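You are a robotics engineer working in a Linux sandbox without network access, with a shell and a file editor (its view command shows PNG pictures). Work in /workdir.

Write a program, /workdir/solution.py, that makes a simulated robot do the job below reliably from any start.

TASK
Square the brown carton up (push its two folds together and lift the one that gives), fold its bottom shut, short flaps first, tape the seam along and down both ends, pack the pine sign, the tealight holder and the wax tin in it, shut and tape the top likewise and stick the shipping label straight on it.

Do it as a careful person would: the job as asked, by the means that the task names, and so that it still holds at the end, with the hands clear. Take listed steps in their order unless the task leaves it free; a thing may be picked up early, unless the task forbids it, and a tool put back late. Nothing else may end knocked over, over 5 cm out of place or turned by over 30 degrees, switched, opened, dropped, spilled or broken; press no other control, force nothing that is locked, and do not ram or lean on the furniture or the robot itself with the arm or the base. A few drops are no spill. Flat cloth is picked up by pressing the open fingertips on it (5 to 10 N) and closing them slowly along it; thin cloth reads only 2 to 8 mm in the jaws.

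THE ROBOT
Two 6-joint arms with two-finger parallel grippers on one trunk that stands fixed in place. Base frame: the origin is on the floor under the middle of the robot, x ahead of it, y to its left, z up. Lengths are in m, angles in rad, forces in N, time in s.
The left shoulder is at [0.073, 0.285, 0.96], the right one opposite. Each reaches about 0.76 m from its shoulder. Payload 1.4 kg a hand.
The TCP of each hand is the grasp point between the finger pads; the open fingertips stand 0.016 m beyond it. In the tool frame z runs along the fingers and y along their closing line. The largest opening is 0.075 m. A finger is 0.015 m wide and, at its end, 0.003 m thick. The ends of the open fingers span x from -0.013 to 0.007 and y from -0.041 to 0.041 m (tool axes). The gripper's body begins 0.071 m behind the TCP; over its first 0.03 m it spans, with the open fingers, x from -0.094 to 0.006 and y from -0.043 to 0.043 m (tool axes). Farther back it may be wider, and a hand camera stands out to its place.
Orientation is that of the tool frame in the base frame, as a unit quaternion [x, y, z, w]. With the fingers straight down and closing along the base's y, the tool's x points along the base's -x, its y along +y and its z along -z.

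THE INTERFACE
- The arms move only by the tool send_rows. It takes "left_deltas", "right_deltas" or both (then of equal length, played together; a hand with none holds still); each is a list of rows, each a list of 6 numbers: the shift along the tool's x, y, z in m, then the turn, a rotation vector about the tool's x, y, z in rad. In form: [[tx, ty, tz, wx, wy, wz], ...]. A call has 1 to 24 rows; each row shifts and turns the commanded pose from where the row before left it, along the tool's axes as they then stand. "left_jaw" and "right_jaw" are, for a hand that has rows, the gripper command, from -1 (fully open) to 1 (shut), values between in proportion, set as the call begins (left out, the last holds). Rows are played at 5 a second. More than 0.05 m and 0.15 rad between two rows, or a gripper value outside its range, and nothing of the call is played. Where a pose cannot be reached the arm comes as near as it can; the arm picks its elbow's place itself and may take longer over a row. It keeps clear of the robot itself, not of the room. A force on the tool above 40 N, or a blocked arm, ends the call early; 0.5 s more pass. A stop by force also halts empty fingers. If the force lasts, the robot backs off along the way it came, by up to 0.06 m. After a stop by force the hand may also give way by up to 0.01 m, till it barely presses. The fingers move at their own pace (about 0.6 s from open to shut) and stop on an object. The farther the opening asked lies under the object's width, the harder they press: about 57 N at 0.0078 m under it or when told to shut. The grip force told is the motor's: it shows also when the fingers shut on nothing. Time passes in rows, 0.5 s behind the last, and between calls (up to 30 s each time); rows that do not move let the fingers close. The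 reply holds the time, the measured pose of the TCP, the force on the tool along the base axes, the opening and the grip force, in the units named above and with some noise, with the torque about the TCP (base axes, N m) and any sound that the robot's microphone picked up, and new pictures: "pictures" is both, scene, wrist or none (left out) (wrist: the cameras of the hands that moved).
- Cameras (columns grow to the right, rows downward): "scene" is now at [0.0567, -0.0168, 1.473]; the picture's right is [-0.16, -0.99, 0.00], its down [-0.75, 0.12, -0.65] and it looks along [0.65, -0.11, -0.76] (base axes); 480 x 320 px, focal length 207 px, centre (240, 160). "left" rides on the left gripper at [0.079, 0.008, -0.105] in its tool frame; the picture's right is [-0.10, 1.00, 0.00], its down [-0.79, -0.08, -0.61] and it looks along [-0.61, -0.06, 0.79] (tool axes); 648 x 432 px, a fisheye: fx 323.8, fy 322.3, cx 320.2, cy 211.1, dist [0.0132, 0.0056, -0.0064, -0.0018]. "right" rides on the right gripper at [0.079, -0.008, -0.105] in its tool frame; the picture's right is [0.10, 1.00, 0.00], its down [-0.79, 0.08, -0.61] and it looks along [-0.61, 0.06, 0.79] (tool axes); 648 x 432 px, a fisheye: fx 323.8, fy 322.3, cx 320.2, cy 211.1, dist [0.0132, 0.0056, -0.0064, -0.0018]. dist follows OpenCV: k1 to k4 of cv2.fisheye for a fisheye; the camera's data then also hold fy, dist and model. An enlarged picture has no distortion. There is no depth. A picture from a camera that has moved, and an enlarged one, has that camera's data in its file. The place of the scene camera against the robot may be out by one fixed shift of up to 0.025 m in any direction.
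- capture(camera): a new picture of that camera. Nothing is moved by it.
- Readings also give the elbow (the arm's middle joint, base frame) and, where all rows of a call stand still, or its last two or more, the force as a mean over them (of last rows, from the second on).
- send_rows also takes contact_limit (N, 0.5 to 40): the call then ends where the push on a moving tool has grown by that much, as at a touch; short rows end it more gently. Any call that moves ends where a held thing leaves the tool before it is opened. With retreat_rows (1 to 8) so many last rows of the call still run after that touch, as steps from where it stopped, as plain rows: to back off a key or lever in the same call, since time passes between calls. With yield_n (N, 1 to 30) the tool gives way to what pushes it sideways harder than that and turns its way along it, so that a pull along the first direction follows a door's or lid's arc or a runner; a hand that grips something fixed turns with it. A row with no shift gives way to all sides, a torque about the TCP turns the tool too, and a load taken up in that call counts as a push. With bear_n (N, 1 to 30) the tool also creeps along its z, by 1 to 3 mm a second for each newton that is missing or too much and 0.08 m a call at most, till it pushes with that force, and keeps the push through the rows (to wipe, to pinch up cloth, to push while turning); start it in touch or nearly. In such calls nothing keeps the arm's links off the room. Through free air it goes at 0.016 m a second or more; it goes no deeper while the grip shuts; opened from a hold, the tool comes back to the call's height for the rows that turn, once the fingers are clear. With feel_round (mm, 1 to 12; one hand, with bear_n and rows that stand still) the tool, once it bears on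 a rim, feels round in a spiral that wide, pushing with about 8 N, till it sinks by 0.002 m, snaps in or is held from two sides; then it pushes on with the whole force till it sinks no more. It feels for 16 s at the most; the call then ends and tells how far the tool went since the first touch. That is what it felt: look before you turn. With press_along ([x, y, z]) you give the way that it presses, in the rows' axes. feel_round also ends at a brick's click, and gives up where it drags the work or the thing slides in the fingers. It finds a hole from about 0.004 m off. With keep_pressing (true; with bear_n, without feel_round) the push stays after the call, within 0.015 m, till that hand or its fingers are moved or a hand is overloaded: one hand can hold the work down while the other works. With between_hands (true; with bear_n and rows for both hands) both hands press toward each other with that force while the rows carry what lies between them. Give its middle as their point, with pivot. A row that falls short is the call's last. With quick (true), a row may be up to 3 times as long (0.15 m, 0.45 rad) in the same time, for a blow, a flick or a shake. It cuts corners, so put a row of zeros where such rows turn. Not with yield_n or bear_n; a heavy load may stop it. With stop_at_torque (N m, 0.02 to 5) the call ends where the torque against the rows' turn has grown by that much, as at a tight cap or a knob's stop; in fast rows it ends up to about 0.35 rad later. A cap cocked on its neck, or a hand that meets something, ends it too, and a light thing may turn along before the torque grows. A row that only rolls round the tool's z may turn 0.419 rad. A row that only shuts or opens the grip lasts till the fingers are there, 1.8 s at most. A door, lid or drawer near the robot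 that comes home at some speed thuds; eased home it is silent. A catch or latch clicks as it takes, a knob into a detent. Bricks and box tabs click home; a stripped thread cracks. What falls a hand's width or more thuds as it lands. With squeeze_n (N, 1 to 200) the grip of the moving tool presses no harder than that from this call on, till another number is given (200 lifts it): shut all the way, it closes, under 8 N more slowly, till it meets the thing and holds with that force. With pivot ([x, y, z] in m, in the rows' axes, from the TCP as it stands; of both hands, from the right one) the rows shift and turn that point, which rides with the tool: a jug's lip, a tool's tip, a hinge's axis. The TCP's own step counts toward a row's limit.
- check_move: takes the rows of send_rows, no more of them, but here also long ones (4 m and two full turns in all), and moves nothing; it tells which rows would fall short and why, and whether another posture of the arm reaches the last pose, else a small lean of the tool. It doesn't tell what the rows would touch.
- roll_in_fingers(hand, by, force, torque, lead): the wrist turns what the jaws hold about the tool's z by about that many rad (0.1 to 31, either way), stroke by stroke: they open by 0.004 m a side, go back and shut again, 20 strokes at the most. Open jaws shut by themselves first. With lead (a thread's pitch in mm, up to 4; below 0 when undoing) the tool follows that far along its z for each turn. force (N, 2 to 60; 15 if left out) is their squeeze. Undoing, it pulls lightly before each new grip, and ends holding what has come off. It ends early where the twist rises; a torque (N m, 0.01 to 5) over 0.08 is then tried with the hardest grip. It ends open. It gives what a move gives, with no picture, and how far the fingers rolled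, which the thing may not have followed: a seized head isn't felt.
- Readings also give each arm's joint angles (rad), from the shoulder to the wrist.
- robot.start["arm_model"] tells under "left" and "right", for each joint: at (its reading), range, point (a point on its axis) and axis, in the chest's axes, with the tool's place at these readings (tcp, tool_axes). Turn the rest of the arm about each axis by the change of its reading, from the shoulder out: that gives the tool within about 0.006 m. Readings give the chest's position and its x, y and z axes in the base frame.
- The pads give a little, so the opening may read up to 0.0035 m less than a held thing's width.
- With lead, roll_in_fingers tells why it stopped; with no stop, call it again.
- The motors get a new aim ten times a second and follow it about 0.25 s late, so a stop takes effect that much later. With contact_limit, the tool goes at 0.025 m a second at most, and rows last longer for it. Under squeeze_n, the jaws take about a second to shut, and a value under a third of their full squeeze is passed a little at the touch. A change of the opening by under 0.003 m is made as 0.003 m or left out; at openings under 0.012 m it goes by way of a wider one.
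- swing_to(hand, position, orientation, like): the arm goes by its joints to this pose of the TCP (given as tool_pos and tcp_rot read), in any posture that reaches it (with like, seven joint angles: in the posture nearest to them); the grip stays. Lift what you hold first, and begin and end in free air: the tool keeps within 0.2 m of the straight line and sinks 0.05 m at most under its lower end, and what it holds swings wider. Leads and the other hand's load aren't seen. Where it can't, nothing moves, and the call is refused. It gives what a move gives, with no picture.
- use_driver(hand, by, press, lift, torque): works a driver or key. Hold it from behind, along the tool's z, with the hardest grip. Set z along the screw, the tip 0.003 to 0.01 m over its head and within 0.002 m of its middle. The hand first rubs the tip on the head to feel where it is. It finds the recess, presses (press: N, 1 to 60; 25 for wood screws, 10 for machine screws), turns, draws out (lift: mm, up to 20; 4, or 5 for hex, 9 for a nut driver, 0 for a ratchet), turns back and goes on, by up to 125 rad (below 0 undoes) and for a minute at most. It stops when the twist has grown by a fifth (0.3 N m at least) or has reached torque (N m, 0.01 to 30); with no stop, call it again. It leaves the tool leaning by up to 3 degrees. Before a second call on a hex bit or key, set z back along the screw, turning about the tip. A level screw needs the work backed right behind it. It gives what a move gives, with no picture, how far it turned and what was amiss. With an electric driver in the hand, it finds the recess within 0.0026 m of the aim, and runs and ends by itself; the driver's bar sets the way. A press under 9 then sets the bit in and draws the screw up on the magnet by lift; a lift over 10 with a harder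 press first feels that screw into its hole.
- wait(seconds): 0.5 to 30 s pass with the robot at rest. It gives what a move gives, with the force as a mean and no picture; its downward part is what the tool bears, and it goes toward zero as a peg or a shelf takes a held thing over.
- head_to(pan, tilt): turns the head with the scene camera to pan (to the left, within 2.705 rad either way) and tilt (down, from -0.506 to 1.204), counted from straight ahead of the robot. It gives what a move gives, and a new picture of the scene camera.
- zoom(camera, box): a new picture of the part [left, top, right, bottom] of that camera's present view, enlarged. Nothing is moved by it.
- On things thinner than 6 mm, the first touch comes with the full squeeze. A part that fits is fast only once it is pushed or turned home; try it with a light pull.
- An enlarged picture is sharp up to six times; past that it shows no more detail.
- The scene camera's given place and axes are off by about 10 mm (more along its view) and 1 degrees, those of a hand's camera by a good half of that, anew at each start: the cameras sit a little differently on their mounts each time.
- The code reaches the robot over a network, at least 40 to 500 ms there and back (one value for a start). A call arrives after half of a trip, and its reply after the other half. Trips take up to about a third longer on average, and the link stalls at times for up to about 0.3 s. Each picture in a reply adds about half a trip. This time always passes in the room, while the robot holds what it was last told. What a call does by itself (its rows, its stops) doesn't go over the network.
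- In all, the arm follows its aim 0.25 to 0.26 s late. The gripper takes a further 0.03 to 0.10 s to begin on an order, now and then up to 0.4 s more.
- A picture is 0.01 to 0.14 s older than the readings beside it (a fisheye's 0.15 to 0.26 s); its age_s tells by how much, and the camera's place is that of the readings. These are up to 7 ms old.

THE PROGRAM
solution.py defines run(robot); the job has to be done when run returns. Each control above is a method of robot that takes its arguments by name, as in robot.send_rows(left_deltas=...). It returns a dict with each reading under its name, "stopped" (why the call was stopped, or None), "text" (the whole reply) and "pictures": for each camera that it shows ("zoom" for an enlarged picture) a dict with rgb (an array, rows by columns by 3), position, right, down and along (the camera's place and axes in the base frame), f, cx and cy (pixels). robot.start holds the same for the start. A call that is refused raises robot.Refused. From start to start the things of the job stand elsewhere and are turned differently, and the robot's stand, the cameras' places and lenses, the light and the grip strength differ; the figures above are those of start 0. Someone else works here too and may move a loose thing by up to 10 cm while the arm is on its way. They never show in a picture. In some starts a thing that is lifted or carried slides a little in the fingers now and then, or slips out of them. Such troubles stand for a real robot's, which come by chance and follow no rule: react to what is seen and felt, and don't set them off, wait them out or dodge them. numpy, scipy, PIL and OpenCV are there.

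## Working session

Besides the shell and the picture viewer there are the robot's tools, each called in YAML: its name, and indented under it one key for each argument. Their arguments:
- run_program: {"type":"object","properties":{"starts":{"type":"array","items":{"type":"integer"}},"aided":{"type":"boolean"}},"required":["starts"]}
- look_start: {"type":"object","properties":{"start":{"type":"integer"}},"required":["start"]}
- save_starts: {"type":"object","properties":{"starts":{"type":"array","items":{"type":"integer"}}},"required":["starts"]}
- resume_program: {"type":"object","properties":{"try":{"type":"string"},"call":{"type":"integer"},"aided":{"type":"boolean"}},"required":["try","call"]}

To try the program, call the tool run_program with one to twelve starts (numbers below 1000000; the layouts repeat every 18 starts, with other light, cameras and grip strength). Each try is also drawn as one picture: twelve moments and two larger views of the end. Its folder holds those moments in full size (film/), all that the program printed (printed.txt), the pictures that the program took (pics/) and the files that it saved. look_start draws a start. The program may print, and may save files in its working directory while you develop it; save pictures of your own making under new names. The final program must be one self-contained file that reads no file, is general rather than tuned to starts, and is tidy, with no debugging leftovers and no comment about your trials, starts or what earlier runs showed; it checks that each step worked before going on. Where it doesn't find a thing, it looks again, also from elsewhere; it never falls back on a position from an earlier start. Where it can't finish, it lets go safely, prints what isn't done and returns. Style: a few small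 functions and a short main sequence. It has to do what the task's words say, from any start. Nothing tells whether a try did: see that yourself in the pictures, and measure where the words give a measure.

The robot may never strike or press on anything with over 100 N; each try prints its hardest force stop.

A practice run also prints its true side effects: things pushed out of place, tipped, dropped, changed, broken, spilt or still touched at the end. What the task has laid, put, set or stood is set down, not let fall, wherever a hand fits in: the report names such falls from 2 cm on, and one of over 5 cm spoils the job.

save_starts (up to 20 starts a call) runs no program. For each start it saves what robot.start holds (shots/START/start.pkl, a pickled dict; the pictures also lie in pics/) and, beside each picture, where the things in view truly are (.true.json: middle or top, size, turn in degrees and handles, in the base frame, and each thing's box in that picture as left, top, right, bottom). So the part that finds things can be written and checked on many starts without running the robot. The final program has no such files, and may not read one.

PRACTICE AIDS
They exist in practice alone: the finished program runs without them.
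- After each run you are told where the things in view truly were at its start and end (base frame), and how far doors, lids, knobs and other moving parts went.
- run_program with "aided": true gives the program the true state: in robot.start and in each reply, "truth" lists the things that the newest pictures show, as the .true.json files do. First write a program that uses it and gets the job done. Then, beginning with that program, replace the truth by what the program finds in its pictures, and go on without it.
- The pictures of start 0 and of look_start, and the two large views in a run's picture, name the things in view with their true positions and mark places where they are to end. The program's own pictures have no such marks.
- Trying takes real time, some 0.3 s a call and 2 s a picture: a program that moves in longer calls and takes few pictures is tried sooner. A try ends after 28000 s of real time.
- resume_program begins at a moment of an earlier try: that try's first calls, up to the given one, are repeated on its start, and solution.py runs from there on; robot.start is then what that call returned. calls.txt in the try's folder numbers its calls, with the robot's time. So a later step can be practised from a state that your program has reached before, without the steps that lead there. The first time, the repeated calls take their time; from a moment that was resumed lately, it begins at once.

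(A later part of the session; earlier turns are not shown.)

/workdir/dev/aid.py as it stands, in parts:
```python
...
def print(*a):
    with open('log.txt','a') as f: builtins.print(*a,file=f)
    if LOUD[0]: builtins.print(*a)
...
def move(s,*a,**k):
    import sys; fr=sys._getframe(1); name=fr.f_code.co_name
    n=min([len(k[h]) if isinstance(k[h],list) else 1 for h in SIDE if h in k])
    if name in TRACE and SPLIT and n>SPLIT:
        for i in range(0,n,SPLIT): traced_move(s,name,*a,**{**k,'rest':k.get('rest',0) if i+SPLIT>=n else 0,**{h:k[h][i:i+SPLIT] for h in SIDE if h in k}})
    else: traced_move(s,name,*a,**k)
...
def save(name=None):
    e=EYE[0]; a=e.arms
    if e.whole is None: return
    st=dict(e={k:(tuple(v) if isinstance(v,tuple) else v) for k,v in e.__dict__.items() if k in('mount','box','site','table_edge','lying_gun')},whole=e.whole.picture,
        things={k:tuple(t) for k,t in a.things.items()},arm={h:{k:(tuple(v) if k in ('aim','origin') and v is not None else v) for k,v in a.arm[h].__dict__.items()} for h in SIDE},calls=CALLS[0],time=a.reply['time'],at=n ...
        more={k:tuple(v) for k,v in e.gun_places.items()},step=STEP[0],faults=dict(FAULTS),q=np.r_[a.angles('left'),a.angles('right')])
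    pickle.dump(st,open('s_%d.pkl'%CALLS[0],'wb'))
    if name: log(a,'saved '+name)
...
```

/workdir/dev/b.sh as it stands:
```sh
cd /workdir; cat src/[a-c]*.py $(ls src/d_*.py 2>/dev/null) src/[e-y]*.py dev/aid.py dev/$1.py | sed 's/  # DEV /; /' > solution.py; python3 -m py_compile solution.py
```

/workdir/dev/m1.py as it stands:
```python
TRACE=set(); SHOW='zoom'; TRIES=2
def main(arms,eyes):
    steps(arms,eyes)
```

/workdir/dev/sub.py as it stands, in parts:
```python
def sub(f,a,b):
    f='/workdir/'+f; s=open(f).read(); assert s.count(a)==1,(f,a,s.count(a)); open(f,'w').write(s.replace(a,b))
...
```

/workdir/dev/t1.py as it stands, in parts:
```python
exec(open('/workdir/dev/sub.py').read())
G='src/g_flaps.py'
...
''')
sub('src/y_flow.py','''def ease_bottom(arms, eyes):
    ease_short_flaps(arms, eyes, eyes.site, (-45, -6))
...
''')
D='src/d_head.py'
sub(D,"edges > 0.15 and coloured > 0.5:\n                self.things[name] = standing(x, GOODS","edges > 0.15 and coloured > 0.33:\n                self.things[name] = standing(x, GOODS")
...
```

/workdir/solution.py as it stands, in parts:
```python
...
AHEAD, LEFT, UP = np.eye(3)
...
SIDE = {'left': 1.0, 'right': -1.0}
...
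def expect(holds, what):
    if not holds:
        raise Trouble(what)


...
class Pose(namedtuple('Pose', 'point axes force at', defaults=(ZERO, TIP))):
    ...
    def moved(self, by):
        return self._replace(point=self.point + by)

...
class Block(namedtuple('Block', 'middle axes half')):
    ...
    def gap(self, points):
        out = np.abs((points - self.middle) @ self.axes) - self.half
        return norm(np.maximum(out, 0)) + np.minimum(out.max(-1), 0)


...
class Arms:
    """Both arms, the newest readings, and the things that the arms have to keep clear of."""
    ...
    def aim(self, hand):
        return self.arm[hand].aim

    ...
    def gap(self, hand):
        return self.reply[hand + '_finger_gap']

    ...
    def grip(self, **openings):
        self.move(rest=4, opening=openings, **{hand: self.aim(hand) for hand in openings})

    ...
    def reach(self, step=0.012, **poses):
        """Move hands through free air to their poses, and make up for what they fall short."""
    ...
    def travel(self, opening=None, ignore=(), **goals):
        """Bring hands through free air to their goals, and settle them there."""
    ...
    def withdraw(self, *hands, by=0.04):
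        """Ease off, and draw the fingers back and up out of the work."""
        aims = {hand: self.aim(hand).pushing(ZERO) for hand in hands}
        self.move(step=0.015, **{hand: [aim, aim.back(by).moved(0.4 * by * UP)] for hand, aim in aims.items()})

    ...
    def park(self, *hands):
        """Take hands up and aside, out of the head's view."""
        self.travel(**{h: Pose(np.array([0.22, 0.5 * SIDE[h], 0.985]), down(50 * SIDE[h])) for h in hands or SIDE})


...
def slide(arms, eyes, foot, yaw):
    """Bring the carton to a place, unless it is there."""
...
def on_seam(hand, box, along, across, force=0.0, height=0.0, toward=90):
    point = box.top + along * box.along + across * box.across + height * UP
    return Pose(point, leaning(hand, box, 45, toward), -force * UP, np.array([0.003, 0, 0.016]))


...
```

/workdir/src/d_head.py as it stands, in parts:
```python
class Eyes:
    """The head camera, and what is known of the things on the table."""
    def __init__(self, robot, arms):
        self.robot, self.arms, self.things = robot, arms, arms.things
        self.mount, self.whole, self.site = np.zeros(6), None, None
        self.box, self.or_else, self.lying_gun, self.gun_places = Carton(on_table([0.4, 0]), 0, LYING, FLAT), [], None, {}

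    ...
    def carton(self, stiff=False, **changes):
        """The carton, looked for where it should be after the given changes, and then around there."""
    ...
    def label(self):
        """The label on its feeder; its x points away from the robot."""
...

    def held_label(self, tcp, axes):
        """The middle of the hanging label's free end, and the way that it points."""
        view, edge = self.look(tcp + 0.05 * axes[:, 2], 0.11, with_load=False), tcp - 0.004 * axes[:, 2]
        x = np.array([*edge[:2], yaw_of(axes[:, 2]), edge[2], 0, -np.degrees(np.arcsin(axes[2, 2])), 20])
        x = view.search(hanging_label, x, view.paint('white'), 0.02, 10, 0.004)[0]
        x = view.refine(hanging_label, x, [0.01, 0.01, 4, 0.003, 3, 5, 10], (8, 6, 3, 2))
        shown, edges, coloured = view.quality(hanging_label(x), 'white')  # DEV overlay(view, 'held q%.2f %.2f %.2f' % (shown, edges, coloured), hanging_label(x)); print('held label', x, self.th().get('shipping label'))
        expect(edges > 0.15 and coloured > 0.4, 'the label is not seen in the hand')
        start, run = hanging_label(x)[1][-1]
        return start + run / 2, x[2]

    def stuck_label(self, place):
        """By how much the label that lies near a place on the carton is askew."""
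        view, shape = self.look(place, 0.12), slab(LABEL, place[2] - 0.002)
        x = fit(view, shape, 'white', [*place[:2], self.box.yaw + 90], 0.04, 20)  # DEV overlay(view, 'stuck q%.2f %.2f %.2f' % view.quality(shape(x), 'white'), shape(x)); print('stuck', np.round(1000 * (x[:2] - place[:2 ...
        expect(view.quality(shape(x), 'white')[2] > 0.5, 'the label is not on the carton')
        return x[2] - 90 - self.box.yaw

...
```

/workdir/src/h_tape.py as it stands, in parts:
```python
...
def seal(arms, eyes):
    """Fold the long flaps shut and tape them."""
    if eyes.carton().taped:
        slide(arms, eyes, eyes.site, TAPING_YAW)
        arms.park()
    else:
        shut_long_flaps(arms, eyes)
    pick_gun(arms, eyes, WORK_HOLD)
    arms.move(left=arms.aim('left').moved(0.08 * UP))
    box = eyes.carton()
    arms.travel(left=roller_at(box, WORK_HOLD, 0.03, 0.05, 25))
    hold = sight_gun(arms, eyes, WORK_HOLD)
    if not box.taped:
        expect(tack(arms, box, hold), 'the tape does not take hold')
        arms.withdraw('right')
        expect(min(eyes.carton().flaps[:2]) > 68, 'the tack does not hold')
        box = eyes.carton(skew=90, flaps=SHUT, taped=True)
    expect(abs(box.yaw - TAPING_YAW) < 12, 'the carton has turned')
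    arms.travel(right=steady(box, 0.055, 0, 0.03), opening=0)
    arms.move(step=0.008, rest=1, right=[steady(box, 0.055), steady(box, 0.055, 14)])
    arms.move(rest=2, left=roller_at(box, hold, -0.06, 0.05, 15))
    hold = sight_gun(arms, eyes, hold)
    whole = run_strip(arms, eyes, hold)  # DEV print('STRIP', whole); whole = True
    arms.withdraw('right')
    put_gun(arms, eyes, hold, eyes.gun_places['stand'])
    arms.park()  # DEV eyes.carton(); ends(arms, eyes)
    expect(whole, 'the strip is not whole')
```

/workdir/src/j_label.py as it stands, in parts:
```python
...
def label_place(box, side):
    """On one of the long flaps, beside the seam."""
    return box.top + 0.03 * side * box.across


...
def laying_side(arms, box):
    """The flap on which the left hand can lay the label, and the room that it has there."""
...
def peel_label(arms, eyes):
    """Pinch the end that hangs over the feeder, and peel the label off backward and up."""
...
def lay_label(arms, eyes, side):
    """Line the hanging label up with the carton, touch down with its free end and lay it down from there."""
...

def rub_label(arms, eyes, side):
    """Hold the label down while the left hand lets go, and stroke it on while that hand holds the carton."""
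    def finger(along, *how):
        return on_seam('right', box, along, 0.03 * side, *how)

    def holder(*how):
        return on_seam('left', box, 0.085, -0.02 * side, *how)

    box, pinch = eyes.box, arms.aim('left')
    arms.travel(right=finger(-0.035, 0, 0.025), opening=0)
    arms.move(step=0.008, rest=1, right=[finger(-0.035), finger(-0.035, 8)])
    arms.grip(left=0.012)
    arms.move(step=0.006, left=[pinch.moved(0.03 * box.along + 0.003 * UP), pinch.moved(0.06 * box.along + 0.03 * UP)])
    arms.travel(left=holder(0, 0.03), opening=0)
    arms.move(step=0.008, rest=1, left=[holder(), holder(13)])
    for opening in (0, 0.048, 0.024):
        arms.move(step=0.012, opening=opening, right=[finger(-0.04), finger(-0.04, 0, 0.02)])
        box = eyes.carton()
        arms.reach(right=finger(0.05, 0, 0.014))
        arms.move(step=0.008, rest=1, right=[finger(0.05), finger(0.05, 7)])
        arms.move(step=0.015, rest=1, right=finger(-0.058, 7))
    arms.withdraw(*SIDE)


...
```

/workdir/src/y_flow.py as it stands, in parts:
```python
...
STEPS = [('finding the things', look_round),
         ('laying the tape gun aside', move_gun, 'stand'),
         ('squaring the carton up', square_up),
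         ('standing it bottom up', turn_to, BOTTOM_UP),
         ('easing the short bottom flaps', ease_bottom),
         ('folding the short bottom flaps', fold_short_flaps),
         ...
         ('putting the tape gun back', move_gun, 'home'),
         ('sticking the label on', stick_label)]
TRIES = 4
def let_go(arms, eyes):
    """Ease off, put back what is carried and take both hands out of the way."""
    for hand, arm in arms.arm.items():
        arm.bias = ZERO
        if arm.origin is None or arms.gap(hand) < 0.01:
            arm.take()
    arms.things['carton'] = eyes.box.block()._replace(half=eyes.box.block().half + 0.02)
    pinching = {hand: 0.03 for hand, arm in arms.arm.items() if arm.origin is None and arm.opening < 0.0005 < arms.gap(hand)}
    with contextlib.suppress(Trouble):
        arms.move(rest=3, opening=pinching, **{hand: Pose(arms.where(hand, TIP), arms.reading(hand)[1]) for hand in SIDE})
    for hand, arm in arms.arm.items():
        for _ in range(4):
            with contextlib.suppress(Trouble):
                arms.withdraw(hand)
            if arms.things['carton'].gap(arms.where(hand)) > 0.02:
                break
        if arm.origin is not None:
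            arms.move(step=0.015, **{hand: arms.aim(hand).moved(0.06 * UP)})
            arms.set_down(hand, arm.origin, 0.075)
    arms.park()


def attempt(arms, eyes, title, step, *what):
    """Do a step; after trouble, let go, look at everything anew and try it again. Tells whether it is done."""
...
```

```bash
cd /workdir && python3 - <<'E'
exec(open('/workdir/dev/sub.py').read())
s=open('/workdir/src/j_label.py').read()
a=s.index('def rub_label'); s=s[:a]+'''def release_label(arms, box, side):
    """Hold the label down with the right fingers while the left ones let go."""
    def finger(*how):
        return on_seam('right', box, -0.035, 0.03 * side, *how)

    pinch = arms.aim('left')
    arms.travel(right=finger(0, 0.025), opening=0)
    arms.move(step=0.008, rest=1, right=[finger(), finger(8)])
    arms.grip(left=0.012)
    arms.move(step=0.006, left=[pinch.moved(0.03 * box.along + 0.003 * UP), pinch.moved(0.06 * box.along + 0.03 * UP)])
    arms.move(step=0.012, right=[finger(), finger(0, 0.03)])


def put_label(arms, eyes):
    """Turn the carton so that the label can be laid, and bring the label from its feeder, unless it is in the hand already."""
    with contextlib.suppress(Unseen):
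        eyes.label()
        if laying_side(arms, eyes.carton())[1] < 0.012:
            slide(arms, eyes, eyes.site, -8)
            arms.park()
        peel_label(arms, eyes)
    eyes.label_side = laying_side(arms, eyes.box)[0]
    lay_label(arms, eyes, eyes.label_side)
    release_label(arms, eyes.box, eyes.label_side)


def rub_label(arms, eyes):
    """Stroke the label on while the left hand holds the carton, and see that it is straight."""
    def finger(along, *how):
        return on_seam('right', box, along, 0.03 * eyes.label_side, *how)

    def holder(*how):
        return on_seam('left', box, 0.085, -0.02 * eyes.label_side, *how)

    box = eyes.carton()
    arms.travel(left=holder(0, 0.03), right=finger(-0.04, 0, 0.03), opening=0)
    arms.move(step=0.008, rest=1, left=[holder(), holder(13)])
    for opening in (0, 0.048, 0.024):
        arms.move(step=0.012, opening=opening, right=[finger(-0.04), finger(-0.04, 0, 0.02)][not opening:])
        box = eyes.carton()
        arms.reach(right=finger(0.05, 0, 0.014))
        arms.move(step=0.008, rest=1, right=[finger(0.05), finger(0.05, 7)])
        arms.move(step=0.015, rest=1, right=finger(-0.058, 7))
    arms.withdraw(*SIDE)
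    arms.park()
    expect(abs(eyes.stuck_label(label_place(eyes.carton(), eyes.label_side))) < 8, 'the label is not straight')
'''
s=s.replace('''        arms.move(step=0.012, opening=opening, right=[finger(-0.04), finger(-0.04, 0, 0.02)][not opening:])
        box = eyes.carton()
''','''        arms.move(opening=opening, right=finger(-0.04, 0, 0.02))
        box = eyes.carton()
''').replace('''        arms.move(step=0.015, rest=1, right=finger(-0.058, 7))
''','''        arms.move(step=0.015, rest=1, right=finger(-0.058, 7))
        arms.move(step=0.012, right=[finger(-0.055), finger(-0.05, 0, 0.02)])
''').replace('''    with contextlib.suppress(Unseen):
        eyes.label()
''','''    if eyes.label_waits():
''')
open('/workdir/src/j_label.py','w').write(s)
sub('src/d_head.py','''    def held_label(self''','''    def label_waits(self):
        with contextlib.suppress(Trouble):
            return self.label()

    def held_label(self''')
sub('src/d_head.py',"self.mount, self.whole, self.site = np.zeros(6), None, None","self.mount, self.whole, self.site, self.label_side = np.zeros(6), None, None, None")
sub('src/y_flow.py',"""         ('sticking the label on', stick_label)]""","""         ('laying the label on', put_label),
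         ('rubbing the label on', rub_label)]""")
sub('src/y_flow.py',"if arm.origin is None or arms.gap(hand) < 0.01:","if arm.origin is not None and arms.gap(hand) < 0.01:")
sub('dev/aid.py',"'lying_gun')}","'lying_gun','label_side')}")
open('/workdir/src/z_main.py','w').write('''

def give_up(arms, eyes):
    """Let go of everything, and put the tape gun back if that can be done."""
    for step, *what in ((let_go,), (move_gun, 'home'))[:2 if eyes.gun_places else 1]:
        with contextlib.suppress(Trouble, arms.robot.Refused):
            step(arms, eyes, *what)


def run(robot):
    arms = Arms(robot)
    eyes = Eyes(robot, arms)
    for index, step in enumerate(STEPS):
        if not attempt(arms, eyes, *step):
            give_up(arms, eyes)
            print('Not done: ' + '; '.join(title for title, *_ in STEPS[index:]) + '.')
            return
    print('The carton is packed, taped and labelled.')
''')
E
cat > dev/final.sh <<'E'
cd /workdir; python3 - <<'P'
import glob,re
parts=[re.sub(r'  # DEV .*','',open(f).read()).strip('\n') for f in sorted(glob.glob('src/[a-z]*.py'))]
open('solution.py','w').write('\n\n\n'.join(parts)+'\n')
P
python3 -m py_compile solution.py; wc solution.py
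E
sh dev/final.sh; python3 -m pyflakes solution.py 2>/dev/null | head; ls src; grep -n "stick_label" src/*.py dev/aid.py dev/m1.py; sed -i "s/  # DEV print('STRIP', whole); whole = True/  # DEV print('STRIP', whole)/" src/h_tape.py; grep -h STRIP runs/1[56]*/log.txt | sort | uniq -c; sh dev/b.sh m1; cp -r src src_bak167
```

```text
  2191  13644 109970 solution.py
a_geometry.py
b_arms.py
c_things.py
d_eyes.py
d_find.py
d_gauge.py
d_head.py
e_square.py
f_turn.py
g_flaps.py
h_tape.py
i_pack.py
j_label.py
y_flow.py
z_main.py
      1 STRIP False
     23 STRIP True
```

```bash
cd /workdir && grep -l "STRIP False" runs/1[56]*/log.txt
```

```text
runs/162_start7/log.txt
```

run_program:
  starts: [1,2,5,7,14,11,12,13]
  aided: true

```text
start 1: the program ran to its end; ended at 711 s after 404 calls; force stops 0; side effects: none; picture: runs/168_start1/film.png
truly, at the start (base frame, m): pine sign middle [0.591, -0.479, 0.764], turned -143.0 degrees; brown carton inside top [0.385, 0.045, 0.818], turned -90.0 degrees; tealight holder middle [0.481, -0.409, 0.775], turned -149.0 degrees; wax tin middle [0.562, -0.354, 0.769], turned -145.0 degrees; shipping label middle [0.505, 0.407, 0.83], turned -90.0 degrees; brown carton left bottom flap middle [0.345, 0.075, 0.748], turned to 0.0 degrees (shut 90.0, open 0.0); brown carton front bottom flap middle [0.341, 0.045, 0.742], turned to 0.0 degrees (shut 90.0, open 0.0); brown carton left wall middle [0.43, 0.075, 0.748], turned to 2.0 degrees (shut 90.0, open 0.0); red tape gun middle [0.434, 0.267, 0.784], turned 0.0 degrees; brown carton left top flap middle [0.515, 0.075, 0.748], turned to 0.0 degrees (shut 90.0, open 0.0); brown carton back bottom flap middle [0.341, -0.105, 0.751], turned to 0.0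 degrees (shut 90.0, open 0.0); brown carton front top flap middle [0.519, 0.045, 0.742], turned to 0.0 degrees (shut 90.0, open 0.0); brown carton back wall middle [0.43, -0.105, 0.751], turned to 178.0 degrees (shut 90.0, open 0.0); brown carton right bottom flap middle [0.345, -0.135, 0.744], turned to -0.0 degrees (shut 90.0, open 0.0); black work board middle [0.44, 0.335, 0.747], turned -90.0 degrees; brown carton right wall middle [0.43, -0.135, 0.744], turned to 2.0 degrees (shut 90.0, open 0.0)
truly, at the end (base frame, m): brown carton middle [0.318, 0.075, 0.866], turned -119.0 degrees; pine sign middle [0.591, -0.479, 0.764], turned -143.0 degrees; brown carton inside top [0.385, 0.038, 0.911], turned -119.0 degrees; tealight holder middle [0.481, -0.409, 0.775], turned -149.0 degrees; wax tin middle [0.562, -0.354, 0.769], turned -145.0 degrees; shipping label middle [0.505, 0.407, 0.83], turned -90.0 degrees; brown carton back bottom flap middle [0.416, 0.014, 0.917], turned to 90.3 degrees (shut 90.0, open 0.0); brown carton front bottom flap middle [0.351, 0.056, 0.917], turned to 90.3 degrees (shut 90.0, open 0.0); brown carton right bottom flap middle [0.352, -0.026, 0.911], turned to 92.7 degrees (shut 90.0, open 0.0); brown carton left bottom flap middle [0.415, 0.096, 0.911], turned to 93.3 degrees (shut 90.0, open 0.0); brown carton back wall middle [0.45, -0.005, 0.866], turned to 92.5 degrees (shut 90.0, open 0.0); brown carton right wall middle [0.333, -0.059, 0.866], turned to 87.5 degrees (shut 90.0, open 0.0); brown carton left wall middle [0.435, 0.129, 0.866], turned to 87.5 degrees (shut 90.0, open 0.0); brown carton front top flap middle [0.319, 0.074, 0.778], turned to 2.1 degrees (shut 90.0, open 0.0); brown carton right top flap middle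 [0.332, -0.059, 0.782], turned to 0.0 degrees (shut 90.0, open 0.0); brown carton left top flap middle [0.435, 0.129, 0.782], turned to -0.0 degrees (shut 90.0, open 0.0)
truly, parts that move: brown carton left bottom flap turns from 90 (shut) to 0 (open) degrees: 0 at the start, -44 to 172 on the way, 93.3 at the end; brown carton front bottom flap turns from 90 (shut) to 0 (open) degrees: 0 at the start, 0 to 90.4 on the way, 90.3 at the end; brown carton left wall turns from 90 (shut) to 0 (open) degrees: 2 at the start, 2 to 135 on the way, 87.5 at the end; brown carton left top flap turns from 90 (shut) to 0 (open) degrees: 0 at the start, 0 to 0 on the way, -0 at the end; brown carton back bottom flap turns from 90 (shut) to 0 (open) degrees: 0 at the start, -11 to 90.4 on the way, 90.3 at the end; brown carton front top flap turns from 90 (shut) to 0 (open) degrees: 0 at the start, -1.4 to 4.6 on the way, 2.1 at the end; brown carton back wall turns from 90 (shut) to 0 (open) degrees: 178 at the start, 45 to 178 on the way, 92.5 at the end; brown carton right bottom flap turns from 90 (shut) to 0 (open) degrees: -0 at the start, -43.8 to 172 on the way, 92.7 at the end
#318 T seal: the strip is not whole
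#402 T seal>shut_long_flaps: the long flaps are not creased
FAILED step 6 #403

start 2: the program ran to its end; ended at 1343 s after 717 calls; force stops 0; side effects: none; picture: runs/168_start2/film.png
truly, at the start (base frame, m): brown carton middle [0.426, -0.121, 0.742], turned -82.0 degrees; pine sign middle [0.388, -0.499, 0.764], turned 94.0 degrees; brown carton inside top [0.382, -0.127, 0.818], turned -82.0 degrees; tealight holder middle [0.507, -0.446, 0.775], turned 88.0 degrees; wax tin middle [0.51, -0.544, 0.769], turned 92.0 degrees; shipping label middle [0.559, 0.344, 0.83], turned -91.0 degrees; brown carton left bottom flap middle [0.338, -0.103, 0.748], turned to 0.0 degrees (shut 90.0, open 0.0); brown carton front bottom flap middle [0.338, -0.133, 0.742], turned to 0.0 degrees (shut 90.0, open 0.0); brown carton left wall middle [0.422, -0.091, 0.748], turned to 2.0 degrees (shut 90.0, open 0.0); brown carton left top flap middle [0.506, -0.079, 0.748], turned to 0.0 degrees (shut 90.0, open 0.0); red work board middle [0.458, -0.497, 0.747], turned 92.0 degrees; red tape gun middle [0.485, 0.205, 0.784], turned -1.0 degrees; brown carton right bottom flap middle [0.367, -0.311, 0.744], turned to -0.0 degrees (shut 90.0, open 0.0); brown carton back bottom flap middle [0.359, -0.282, 0.751], turned to 0.0 degrees (shut 90.0, open 0.0); brown carton back wall middle [0.447, -0.269, 0.751], turned to 178.0 degrees (shut 90.0, open 0.0); black work board middle [0.493, 0.273, 0.747], turned -91.0 degrees
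truly, at the end (base frame, m): brown carton middle [0.46, -0.034, 0.792], turned -98.0 degrees; shipping label middle [0.351, -0.022, 0.845], turned 171.0 degrees; red work board middle [0.458, -0.497, 0.747], turned 92.0 degrees; black work board middle [0.493, 0.273, 0.747], turned -91.0 degrees; brown carton right wall middle [0.37, -0.126, 0.792], turned to 92.0 degrees (shut 90.0, open 0.0); label feeder middle [0.585, 0.344, 0.792], turned -91.0 degrees
truly, parts that move: brown carton left bottom flap turns from 90 (shut) to 0 (open) degrees: 0 at the start, -44.2 to 172 on the way, 89.7 at the end; brown carton front bottom flap turns from 90 (shut) to 0 (open) degrees: 0 at the start, -1.5 to 90.5 on the way, 90 at the end; brown carton left wall turns from 90 (shut) to 0 (open) degrees: 2 at the start, 2 to 135 on the way, 92 at the end; brown carton left top flap turns from 90 (shut) to 0 (open) degrees: 0 at the start, -69.3 to 172 on the way, 103.5 at the end; brown carton right bottom flap turns from 90 (shut) to 0 (open) degrees: -0 at the start, -43.5 to 172 on the way, 89.7 at the end; brown carton back bottom flap turns from 90 (shut) to 0 (open) degrees: 0 at the start, -6.1 to 90.5 on the way, 90 at the end; brown carton back wall turns from 90 (shut) to 0 (open) degrees: 178 at the start, 45 to 178 on the way, 88 at the end; brown carton back top flap turns from 90 (shut) to 0 (open) degrees: 0 at the start, -0.9 to 90.7 on the way, 90.5 at the end
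#425 T pack>stow_good>approach>travel>play: the arm was stopped: stopped in row 6 (right hand): the held thing left the tool; the commanded pose is now th
#502 T fold_short_flaps: the short flaps do not stay down
DONE to step 16 #716

start 5: the program ran to its end; ended at 1374 s after 620 calls; force stops 0; side effects: none; picture: runs/168_start5/film.png
truly, at the start (base frame, m): pine sign middle [0.377, -0.387, 0.764], turned 84.0 degrees; brown carton inside top [0.402, 0.066, 0.818], turned -104.0 degrees; tealight holder middle [0.503, -0.353, 0.775], turned 78.0 degrees; wax tin middle [0.489, -0.45, 0.769], turned 82.0 degrees; shipping label middle [0.57, 0.445, 0.83], turned -85.0 degrees; brown carton front bottom flap middle [0.359, 0.077, 0.742], turned to 0.0 degrees (shut 90.0, open 0.0); brown carton left bottom flap middle [0.369, 0.105, 0.748], turned to 0.0 degrees (shut 90.0, open 0.0); brown carton back bottom flap middle [0.323, -0.069, 0.751], turned to 0.0 degrees (shut 90.0, open 0.0); brown carton left wall middle [0.452, 0.085, 0.748], turned to 2.0 degrees (shut 90.0, open 0.0); brown carton back wall middle [0.41, -0.09, 0.751], turned to 178.0 degrees (shut 90.0, open 0.0); brown carton back top flap middle [0.496, -0.111, 0.751], turned to 0.0 degrees (shut 90.0, open 0.0); brown carton left top flap middle [0.535, 0.065, 0.748], turned to 0.0 degrees (shut 90.0, open 0.0); brown carton front top flap middle [0.531, 0.035, 0.742], turned to 0.0 degrees (shut 90.0, open 0.0); red work board middle [0.446, -0.396, 0.747], turned 82.0 degrees; red tape gun middle [0.51, 0.3, 0.784], turned 5.0 degrees
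truly, at the end (base frame, m): brown carton middle [0.454, -0.006, 0.792], turned -118.0 degrees; shipping label middle [0.355, 0.026, 0.845], turned 151.0 degrees; red work board middle [0.446, -0.396, 0.747], turned 82.0 degrees; black work board middle [0.511, 0.368, 0.747], turned -85.0 degrees; red tape gun middle [0.504, 0.298, 0.784], turned 6.0 degrees
truly, parts that move: brown carton front bottom flap turns from 90 (shut) to 0 (open) degrees: 0 at the start, 0 to 90.4 on the way, 90 at the end; brown carton left bottom flap turns from 90 (shut) to 0 (open) degrees: 0 at the start, -44.2 to 172 on the way, 89.7 at the end; brown carton back bottom flap turns from 90 (shut) to 0 (open) degrees: 0 at the start, -10.1 to 90.5 on the way, 90 at the end; brown carton left wall turns from 90 (shut) to 0 (open) degrees: 2 at the start, 2 to 135 on the way, 92 at the end; brown carton back wall turns from 90 (shut) to 0 (open) degrees: 178 at the start, 45 to 178 on the way, 88 at the end; brown carton back top flap turns from 90 (shut) to 0 (open) degrees: 0 at the start, -0.8 to 90.5 on the way, 90.2 at the end; brown carton left top flap turns from 90 (shut) to 0 (open) degrees: 0 at the start, -69.5 to 172 on the way, 92.9 at the end; brown carton front top flap turns from 90 (shut) to 0 (open) degrees: 0 at the start, -2.9 to 90.6 on the way, 90.5 at the end
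#333 T turn_to>lay_down: the carton has slipped from between the hands
DONE to step 16 #619

start 7: the program ran to its end; ended at 702 s after 402 calls; force stops 0; side effects: none; picture: runs/168_start7/film.png
truly, at the start (base frame, m): pine sign middle [0.495, -0.566, 0.764], turned 175.0 degrees; brown carton inside top [0.409, -0.025, 0.818], turned -86.0 degrees; tealight holder middle [0.461, -0.44, 0.775], turned 169.0 degrees; wax tin middle [0.558, -0.453, 0.769], turned 173.0 degrees; shipping label middle [0.563, 0.333, 0.83], turned -93.0 degrees; brown carton left bottom flap middle [0.367, 0.003, 0.748], turned to 0.0 degrees (shut 90.0, open 0.0); brown carton front bottom flap middle [0.365, -0.028, 0.742], turned to 0.0 degrees (shut 90.0, open 0.0); brown carton left wall middle [0.452, 0.008, 0.748], turned to 2.0 degrees (shut 90.0, open 0.0); red tape gun middle [0.484, 0.197, 0.784], turned -3.0 degrees; brown carton back bottom flap middle [0.375, -0.177, 0.751], turned to 0.0 degrees (shut 90.0, open 0.0); brown carton left top flap middle [0.537, 0.014, 0.748], turned to 0.0 degrees (shut 90.0, open 0.0); brown carton front top flap middle [0.543, -0.016, 0.742], turned to 0.0 degrees (shut 90.0, open 0.0); brown carton right bottom flap middle [0.381, -0.207, 0.744], turned to -0.0 degrees (shut 90.0, open 0.0); brown carton back wall middle [0.464, -0.171, 0.751], turned to 178.0 degrees (shut 90.0, open 0.0); black work board middle [0.494, 0.264, 0.747], turned -93.0 degrees; red work board middle [0.504, -0.496, 0.747], turned 173.0 degrees
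truly, at the end (base frame, m): brown carton middle [0.338, 0.011, 0.866], turned -120.0 degrees; pine sign middle [0.495, -0.566, 0.764], turned 175.0 degrees; brown carton inside top [0.405, -0.027, 0.911], turned -120.0 degrees; tealight holder middle [0.461, -0.44, 0.775], turned 169.0 degrees; wax tin middle [0.558, -0.453, 0.769], turned 173.0 degrees; shipping label middle [0.563, 0.333, 0.83], turned -93.0 degrees; brown carton back bottom flap middle [0.438, -0.047, 0.917], turned to 90.3 degrees (shut 90.0, open 0.0); brown carton front bottom flap middle [0.371, -0.008, 0.917], turned to 90.3 degrees (shut 90.0, open 0.0); brown carton right bottom flap middle [0.37, -0.087, 0.912], turned to 91.2 degrees (shut 90.0, open 0.0); brown carton left bottom flap middle [0.439, 0.032, 0.913], turned to 90.0 degrees (shut 90.0, open 0.0); brown carton back wall middle [0.471, -0.066, 0.866], turned to 90.5 degrees (shut 90.0, open 0.0); brown carton right wall middle [0.351, -0.12, 0.866], turned to 89.5 degrees (shut 90.0, open 0.0); brown carton left wall middle [0.458, 0.065, 0.866], turned to 89.5 degrees (shut 90.0, open 0.0); brown carton front top flap middle [0.339, 0.011, 0.778], turned to 2.1 degrees (shut 90.0, open 0.0); brown carton right top flap middle [0.351, -0.12, 0.782], turned to 0.0 degrees (shut 90.0, open 0.0); brown carton left top flap middle [0.458, 0.065, 0.782], turned to -0.0 degrees (shut 90.0, open 0.0)
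truly, parts that move: brown carton left bottom flap turns from 90 (shut) to 0 (open) degrees: 0 at the start, -44.3 to 155 on the way, 90 at the end; brown carton front bottom flap turns from 90 (shut) to 0 (open) degrees: 0 at the start, 0 to 90.4 on the way, 90.3 at the end; brown carton left wall turns from 90 (shut) to 0 (open) degrees: 2 at the start, 2 to 135 on the way, 89.5 at the end; brown carton back bottom flap turns from 90 (shut) to 0 (open) degrees: 0 at the start, -10.6 to 90.4 on the way, 90.3 at the end; brown carton left top flap turns from 90 (shut) to 0 (open) degrees: 0 at the start, 0 to 0 on the way, -0 at the end; brown carton front top flap turns from 90 (shut) to 0 (open) degrees: 0 at the start, -2.2 to 2.1 on the way, 2.1 at the end; brown carton right bottom flap turns from 90 (shut) to 0 (open) degrees: -0 at the start, -43.6 to 168.7 on the way, 91.2 at the end; brown carton back wall turns from 90 (shut) to 0 (open) degrees: 178 at the start, 45 to 178 on the way, 90.5 at the end
#316 T seal: the strip is not whole
#400 T seal>shut_long_flaps: the long flaps are not creased
FAILED step 6 #401

start 14: the program ran to its end; ended at 671 s after 341 calls; force stops 0; side effects: order carton right is still touched; order carton left is still touched; picture: runs/168_start14/film.png
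truly, at the start (base frame, m): pine sign middle [0.267, -0.421, 0.764], turned 57.0 degrees; brown carton inside top [0.285, -0.005, 0.818], turned -90.0 degrees; tealight holder middle [0.394, -0.45, 0.775], turned 51.0 degrees; wax tin middle [0.337, -0.53, 0.769], turned 55.0 degrees; shipping label middle [0.405, 0.357, 0.83], turned -90.0 degrees; brown carton left bottom flap middle [0.245, 0.025, 0.748], turned to 0.0 degrees (shut 90.0, open 0.0); brown carton left wall middle [0.33, 0.025, 0.748], turned to 2.0 degrees (shut 90.0, open 0.0); brown carton front bottom flap middle [0.241, -0.005, 0.742], turned to 0.0 degrees (shut 90.0, open 0.0); brown carton left top flap middle [0.415, 0.025, 0.748], turned to 0.0 degrees (shut 90.0, open 0.0); brown carton front top flap middle [0.419, -0.005, 0.742], turned to 0.0 degrees (shut 90.0, open 0.0); brown carton right bottom flap middle [0.245, -0.185, 0.744], turned to -0.0 degrees (shut 90.0, open 0.0); brown carton back bottom flap middle [0.241, -0.155, 0.751], turned to 0.0 degrees (shut 90.0, open 0.0); red tape gun middle [0.333, 0.217, 0.784], turned 0.0 degrees; brown carton back wall middle [0.33, -0.155, 0.751], turned to 178.0 degrees (shut 90.0, open 0.0); red work board middle [0.324, -0.462, 0.747], turned 55.0 degrees; brown carton back top flap middle [0.419, -0.155, 0.751], turned to 0.0 degrees (shut 90.0, open 0.0)
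truly, at the end (base frame, m): brown carton middle [0.293, 0.035, 0.866], turned -129.0 degrees; pine sign middle [0.267, -0.421, 0.764], turned 57.0 degrees; brown carton inside top [0.353, -0.014, 0.911], turned -129.0 degrees; tealight holder middle [0.394, -0.45, 0.775], turned 51.0 degrees; wax tin middle [0.337, -0.53, 0.769], turned 55.0 degrees; shipping label middle [0.405, 0.357, 0.83], turned -90.0 degrees; brown carton right bottom flap middle [0.31, -0.064, 0.908], turned to 97.9 degrees (shut 90.0, open 0.0); brown carton left bottom flap middle [0.399, 0.041, 0.912], turned to 91.8 degrees (shut 90.0, open 0.0); brown carton right wall middle [0.287, -0.095, 0.866], turned to 92.2 degrees (shut 90.0, open 0.0); brown carton left wall middle [0.422, 0.071, 0.866], turned to 92.2 degrees (shut 90.0, open 0.0); brown carton front bottom flap middle [0.323, 0.01, 0.917], turned to 90.5 degrees (shut 90.0, open 0.0); brown carton back bottom flap middle [0.386, -0.034, 0.917], turned to 90.1 degrees (shut 90.0, open 0.0); brown carton right top flap middle [0.287, -0.095, 0.782], turned to 0.0 degrees (shut 90.0, open 0.0); brown carton left top flap middle [0.422, 0.071, 0.782], turned to 0.0 degrees (shut 90.0, open 0.0); brown carton back wall middle [0.416, -0.058, 0.866], turned to 87.8 degrees (shut 90.0, open 0.0); brown carton front top flap middle [0.294, 0.034, 0.778], turned to 0.8 degrees (shut 90.0, open 0.0)
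truly, parts that move: brown carton left bottom flap turns from 90 (shut) to 0 (open) degrees: 0 at the start, -43.7 to 165.2 on the way, 91.8 at the end; brown carton left wall turns from 90 (shut) to 0 (open) degrees: 2 at the start, 2 to 135 on the way, 92.2 at the end; brown carton front bottom flap turns from 90 (shut) to 0 (open) degrees: 0 at the start, -3.2 to 90.5 on the way, 90.5 at the end; brown carton left top flap turns from 90 (shut) to 0 (open) degrees: 0 at the start, 0 to 0 on the way, 0 at the end; brown carton front top flap turns from 90 (shut) to 0 (open) degrees: 0 at the start, -0.9 to 5.5 on the way, 0.8 at the end; brown carton right bottom flap turns from 90 (shut) to 0 (open) degrees: -0 at the start, -44.4 to 172 on the way, 97.9 at the end; brown carton back bottom flap turns from 90 (shut) to 0 (open) degrees: 0 at the start, -8.3 to 90.4 on the way, 90.1 at the end; brown carton back wall turns from 90 (shut) to 0 (open) degrees: 178 at the start, 45 to 178 on the way, 87.8 at the end
#320 T turn_to>lay_down>slide>shift>play: the arm was stopped: stopped in row 7 (right hand): the arm was blocked (hand on something outside); the comma
#339 T turn_to>lay_down>slide>shift>play: the arm was stopped: stopped in row 7 (right hand): the arm was blocked (hand on something outside); the comma
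FAILED step 7 #340

start 11: the program ran to its end; ended at 873 s after 441 calls; force stops 0; side effects: none; picture: runs/168_start11/film.png
truly, at the start (base frame, m): pine sign middle [0.487, -0.344, 0.764], turned -94.0 degrees; brown carton inside top [0.356, 0.029, 0.818], turned -97.0 degrees; tealight holder middle [0.362, -0.38, 0.775], turned -100.0 degrees; wax tin middle [0.373, -0.283, 0.769], turned -96.0 degrees; shipping label middle [0.54, 0.426, 0.83], turned -86.0 degrees; brown carton left bottom flap middle [0.319, 0.064, 0.748], turned to 0.0 degrees (shut 90.0, open 0.0); brown carton front bottom flap middle [0.312, 0.035, 0.742], turned to 0.0 degrees (shut 90.0, open 0.0); brown carton left wall middle [0.404, 0.054, 0.748], turned to 2.0 degrees (shut 90.0, open 0.0); brown carton left top flap middle [0.488, 0.044, 0.748], turned to 0.0 degrees (shut 90.0, open 0.0); brown carton front top flap middle [0.488, 0.013, 0.742], turned to 0.0 degrees (shut 90.0, open 0.0); red work board middle [0.418, -0.336, 0.747], turned -96.0 degrees; red tape gun middle [0.479, 0.281, 0.784], turned 4.0 degrees; brown carton back bottom flap middle [0.294, -0.114, 0.751], turned to 0.0 degrees (shut 90.0, open 0.0); brown carton back wall middle [0.382, -0.125, 0.751], turned to 178.0 degrees (shut 90.0, open 0.0); brown carton right bottom flap middle [0.294, -0.145, 0.744], turned to -0.0 degrees (shut 90.0, open 0.0); black work board middle [0.481, 0.349, 0.747], turned -86.0 degrees
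truly, at the end (base frame, m): brown carton middle [0.461, -0.079, 0.792], turned -90.0 degrees; pine sign middle [0.416, -0.079, 0.757], turned -91.0 degrees; tealight holder middle [0.362, -0.38, 0.775], turned -100.0 degrees; wax tin middle [0.373, -0.282, 0.769], turned -97.0 degrees; red tape gun middle [0.374, 0.387, 0.784], turned -82.0 degrees; red work board middle [0.418, -0.336, 0.747], turned -96.0 degrees; brown carton right top flap middle [0.384, -0.203, 0.873], turned to -26.2 degrees (shut 90.0, open 0.0); black work board middle [0.481, 0.349, 0.747], turned -86.0 degrees; brown carton right wall middle [0.384, -0.186, 0.792], turned to 89.3 degrees (shut 90.0, open 0.0); label feeder middle [0.566, 0.428, 0.792], turned -86.0 degrees; brown carton back top flap middle [0.308, -0.08, 0.881], turned to 1.0 degrees (shut 90.0, open 0.0)
truly, parts that move: brown carton left bottom flap turns from 90 (shut) to 0 (open) degrees: 0 at the start, -43.8 to 172 on the way, 90 at the end; brown carton front bottom flap turns from 90 (shut) to 0 (open) degrees: 0 at the start, -5.5 to 90.6 on the way, 90.3 at the end; brown carton left wall turns from 90 (shut) to 0 (open) degrees: 2 at the start, 2 to 135 on the way, 89.3 at the end; brown carton left top flap turns from 90 (shut) to 0 (open) degrees: 0 at the start, -69.5 to 1.2 on the way, -26 at the end; brown carton front top flap turns from 90 (shut) to 0 (open) degrees: 0 at the start, -2 to 6.5 on the way, -1.4 at the end; brown carton back bottom flap turns from 90 (shut) to 0 (open) degrees: 0 at the start, -10.2 to 90.6 on the way, 89.9 at the end; brown carton back wall turns from 90 (shut) to 0 (open) degrees: 178 at the start, 45 to 178 on the way, 90.7 at the end; brown carton right bottom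 flap turns from 90 (shut) to 0 (open) degrees: -0 at the start, -43.9 to 165.7 on the way, 90 at the end
#403 T pack>pick_good>approach: it does not stay in its place
#439 T pack>pick_good>approach: it does not stay in its place
FAILED step 10 #440

start 12: the program ran to its end; ended at 1238 s after 627 calls; force stops 0; side effects: none; picture: runs/168_start12/film.png
truly, at the start (base frame, m): pine sign middle [0.435, -0.473, 0.764], turned 84.0 degrees; brown carton inside top [0.381, -0.048, 0.818], turned -86.0 degrees; tealight holder middle [0.56, -0.44, 0.775], turned 78.0 degrees; wax tin middle [0.548, -0.537, 0.769], turned 82.0 degrees; shipping label middle [0.562, 0.39, 0.83], turned -100.0 degrees; brown carton left bottom flap middle [0.338, -0.02, 0.748], turned to 0.0 degrees (shut 90.0, open 0.0); brown carton front bottom flap middle [0.337, -0.051, 0.742], turned to 0.0 degrees (shut 90.0, open 0.0); brown carton left wall middle [0.423, -0.014, 0.748], turned to 2.0 degrees (shut 90.0, open 0.0); brown carton left top flap middle [0.508, -0.008, 0.748], turned to 0.0 degrees (shut 90.0, open 0.0); brown carton back bottom flap middle [0.347, -0.2, 0.751], turned to 0.0 degrees (shut 90.0, open 0.0); brown carton front top flap middle [0.514, -0.038, 0.742], turned to 0.0 degrees (shut 90.0, open 0.0); red tape gun middle [0.468, 0.264, 0.784], turned -10.0 degrees; brown carton back wall middle [0.436, -0.194, 0.751], turned to 178.0 degrees (shut 90.0, open 0.0); brown carton right bottom flap middle [0.353, -0.23, 0.744], turned to -0.0 degrees (shut 90.0, open 0.0); red work board middle [0.504, -0.483, 0.747], turned 82.0 degrees; brown carton back top flap middle [0.524, -0.188, 0.751], turned to 0.0 degrees (shut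 90.0, open 0.0)
truly, at the end (base frame, m): brown carton middle [0.455, 0.021, 0.792], turned -99.0 degrees; shipping label middle [0.35, 0.023, 0.845], turned 170.0 degrees; red work board middle [0.504, -0.483, 0.747], turned 82.0 degrees; black work board middle [0.486, 0.33, 0.747], turned -100.0 degrees; red tape gun middle [0.471, 0.267, 0.784], turned -9.0 degrees; label feeder middle [0.588, 0.385, 0.792], turned -100.0 degrees; brown carton left wall middle [0.395, 0.138, 0.792], turned to 89.8 degrees (shut 90.0, open 0.0)
truly, parts that move: brown carton left bottom flap turns from 90 (shut) to 0 (open) degrees: 0 at the start, -44.4 to 172 on the way, 89.7 at the end; brown carton front bottom flap turns from 90 (shut) to 0 (open) degrees: 0 at the start, 0 to 90.6 on the way, 90 at the end; brown carton left wall turns from 90 (shut) to 0 (open) degrees: 2 at the start, 2 to 135 on the way, 89.8 at the end; brown carton left top flap turns from 90 (shut) to 0 (open) degrees: 0 at the start, -69.9 to 172 on the way, 96.8 at the end; brown carton back bottom flap turns from 90 (shut) to 0 (open) degrees: 0 at the start, -9.6 to 90.6 on the way, 90 at the end; brown carton front top flap turns from 90 (shut) to 0 (open) degrees: 0 at the start, -2.7 to 91.1 on the way, 90.8 at the end; brown carton back wall turns from 90 (shut) to 0 (open) degrees: 178 at the start, 45 to 178 on the way, 90.2 at the end; brown carton right bottom flap turns from 90 (shut) to 0 (open) degrees: -0 at the start, -43.6 to 148.9 on the way, 89.7 at the end
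DONE to step 16 #626

start 13: the program ran to its end; ended at 758 s after 405 calls; force stops 0; side effects: none; picture: runs/168_start13/film.png
truly, at the start (base frame, m): pine sign middle [0.571, -0.465, 0.764], turned -73.0 degrees; brown carton inside top [0.408, 0.0, 0.818], turned -80.0 degrees; tealight holder middle [0.469, -0.545, 0.775], turned -79.0 degrees; wax tin middle [0.443, -0.451, 0.769], turned -75.0 degrees; shipping label middle [0.629, 0.382, 0.83], turned -92.0 degrees; brown carton left bottom flap middle [0.363, 0.023, 0.748], turned to 0.0 degrees (shut 90.0, open 0.0); brown carton front bottom flap middle [0.365, -0.008, 0.742], turned to 0.0 degrees (shut 90.0, open 0.0); brown carton left wall middle [0.447, 0.037, 0.748], turned to 2.0 degrees (shut 90.0, open 0.0); brown carton back bottom flap middle [0.391, -0.155, 0.751], turned to 0.0 degrees (shut 90.0, open 0.0); brown carton back wall middle [0.478, -0.14, 0.751], turned to 178.0 degrees (shut 90.0, open 0.0); brown carton left top flap middle [0.531, 0.052, 0.748], turned to 0.0 degrees (shut 90.0, open 0.0); brown carton front top flap middle [0.54, 0.023, 0.742], turned to 0.0 degrees (shut 90.0, open 0.0); brown carton back top flap middle [0.566, -0.125, 0.751], turned to 0.0 degrees (shut 90.0, open 0.0); red tape gun middle [0.553, 0.245, 0.784], turned -2.0 degrees
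truly, at the end (base frame, m): brown carton middle [0.474, -0.082, 0.792], turned -90.0 degrees; pine sign middle [0.643, -0.437, 0.758], turned -75.0 degrees; tealight holder middle [0.469, -0.545, 0.775], turned -79.0 degrees; wax tin middle [0.443, -0.451, 0.769], turned -75.0 degrees; shipping label middle [0.629, 0.382, 0.83], turned -92.0 degrees; red work board middle [0.504, -0.484, 0.747], turned -75.0 degrees; brown carton right top flap middle [0.398, -0.205, 0.873], turned to -26.4 degrees (shut 90.0, open 0.0); brown carton right wall middle [0.397, -0.188, 0.792], turned to 90.7 degrees (shut 90.0, open 0.0); red tape gun middle [0.471, 0.417, 0.784], turned -80.0 degrees; brown carton right bottom flap middle [0.398, -0.15, 0.747], turned to 92.7 degrees (shut 90.0, open 0.0); carton leaflet middle [0.741, -0.085, 0.873], turned -89.0 degrees; brown carton front top flap middle [0.475, -0.082, 0.881], turned to -1.4 degrees (shut 90.0, open 0.0); brown carton front bottom flap middle [0.436, -0.082, 0.742], turned to 90.3 degrees (shut 90.0, open 0.0)
truly, parts that move: brown carton left bottom flap turns from 90 (shut) to 0 (open) degrees: 0 at the start, -44.7 to 172 on the way, 90.5 at the end; brown carton front bottom flap turns from 90 (shut) to 0 (open) degrees: 0 at the start, -1.6 to 90.7 on the way, 90.3 at the end; brown carton left wall turns from 90 (shut) to 0 (open) degrees: 2 at the start, 2 to 135 on the way, 90.7 at the end; brown carton back bottom flap turns from 90 (shut) to 0 (open) degrees: 0 at the start, -6.1 to 90.6 on the way, 90.3 at the end; brown carton back wall turns from 90 (shut) to 0 (open) degrees: 178 at the start, 45 to 178 on the way, 89.3 at the end; brown carton left top flap turns from 90 (shut) to 0 (open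) degrees: 0 at the start, -69.5 to 0.1 on the way, -26.1 at the end; brown carton front top flap turns from 90 (shut) to 0 (open) degrees: 0 at the start, -3.1 to 5.6 on the way, -1.4 at the end; brown carton back top flap turns from 90 (shut) to 0 (open) degrees: 0 at the start, 0 to 2.8 on the way, 1 at the end
#386 T pack>pick_good: the pine sign is not between the fingers
#403 T pack>pick_good: the pine sign is not between the fingers
FAILED step 9 #404
```

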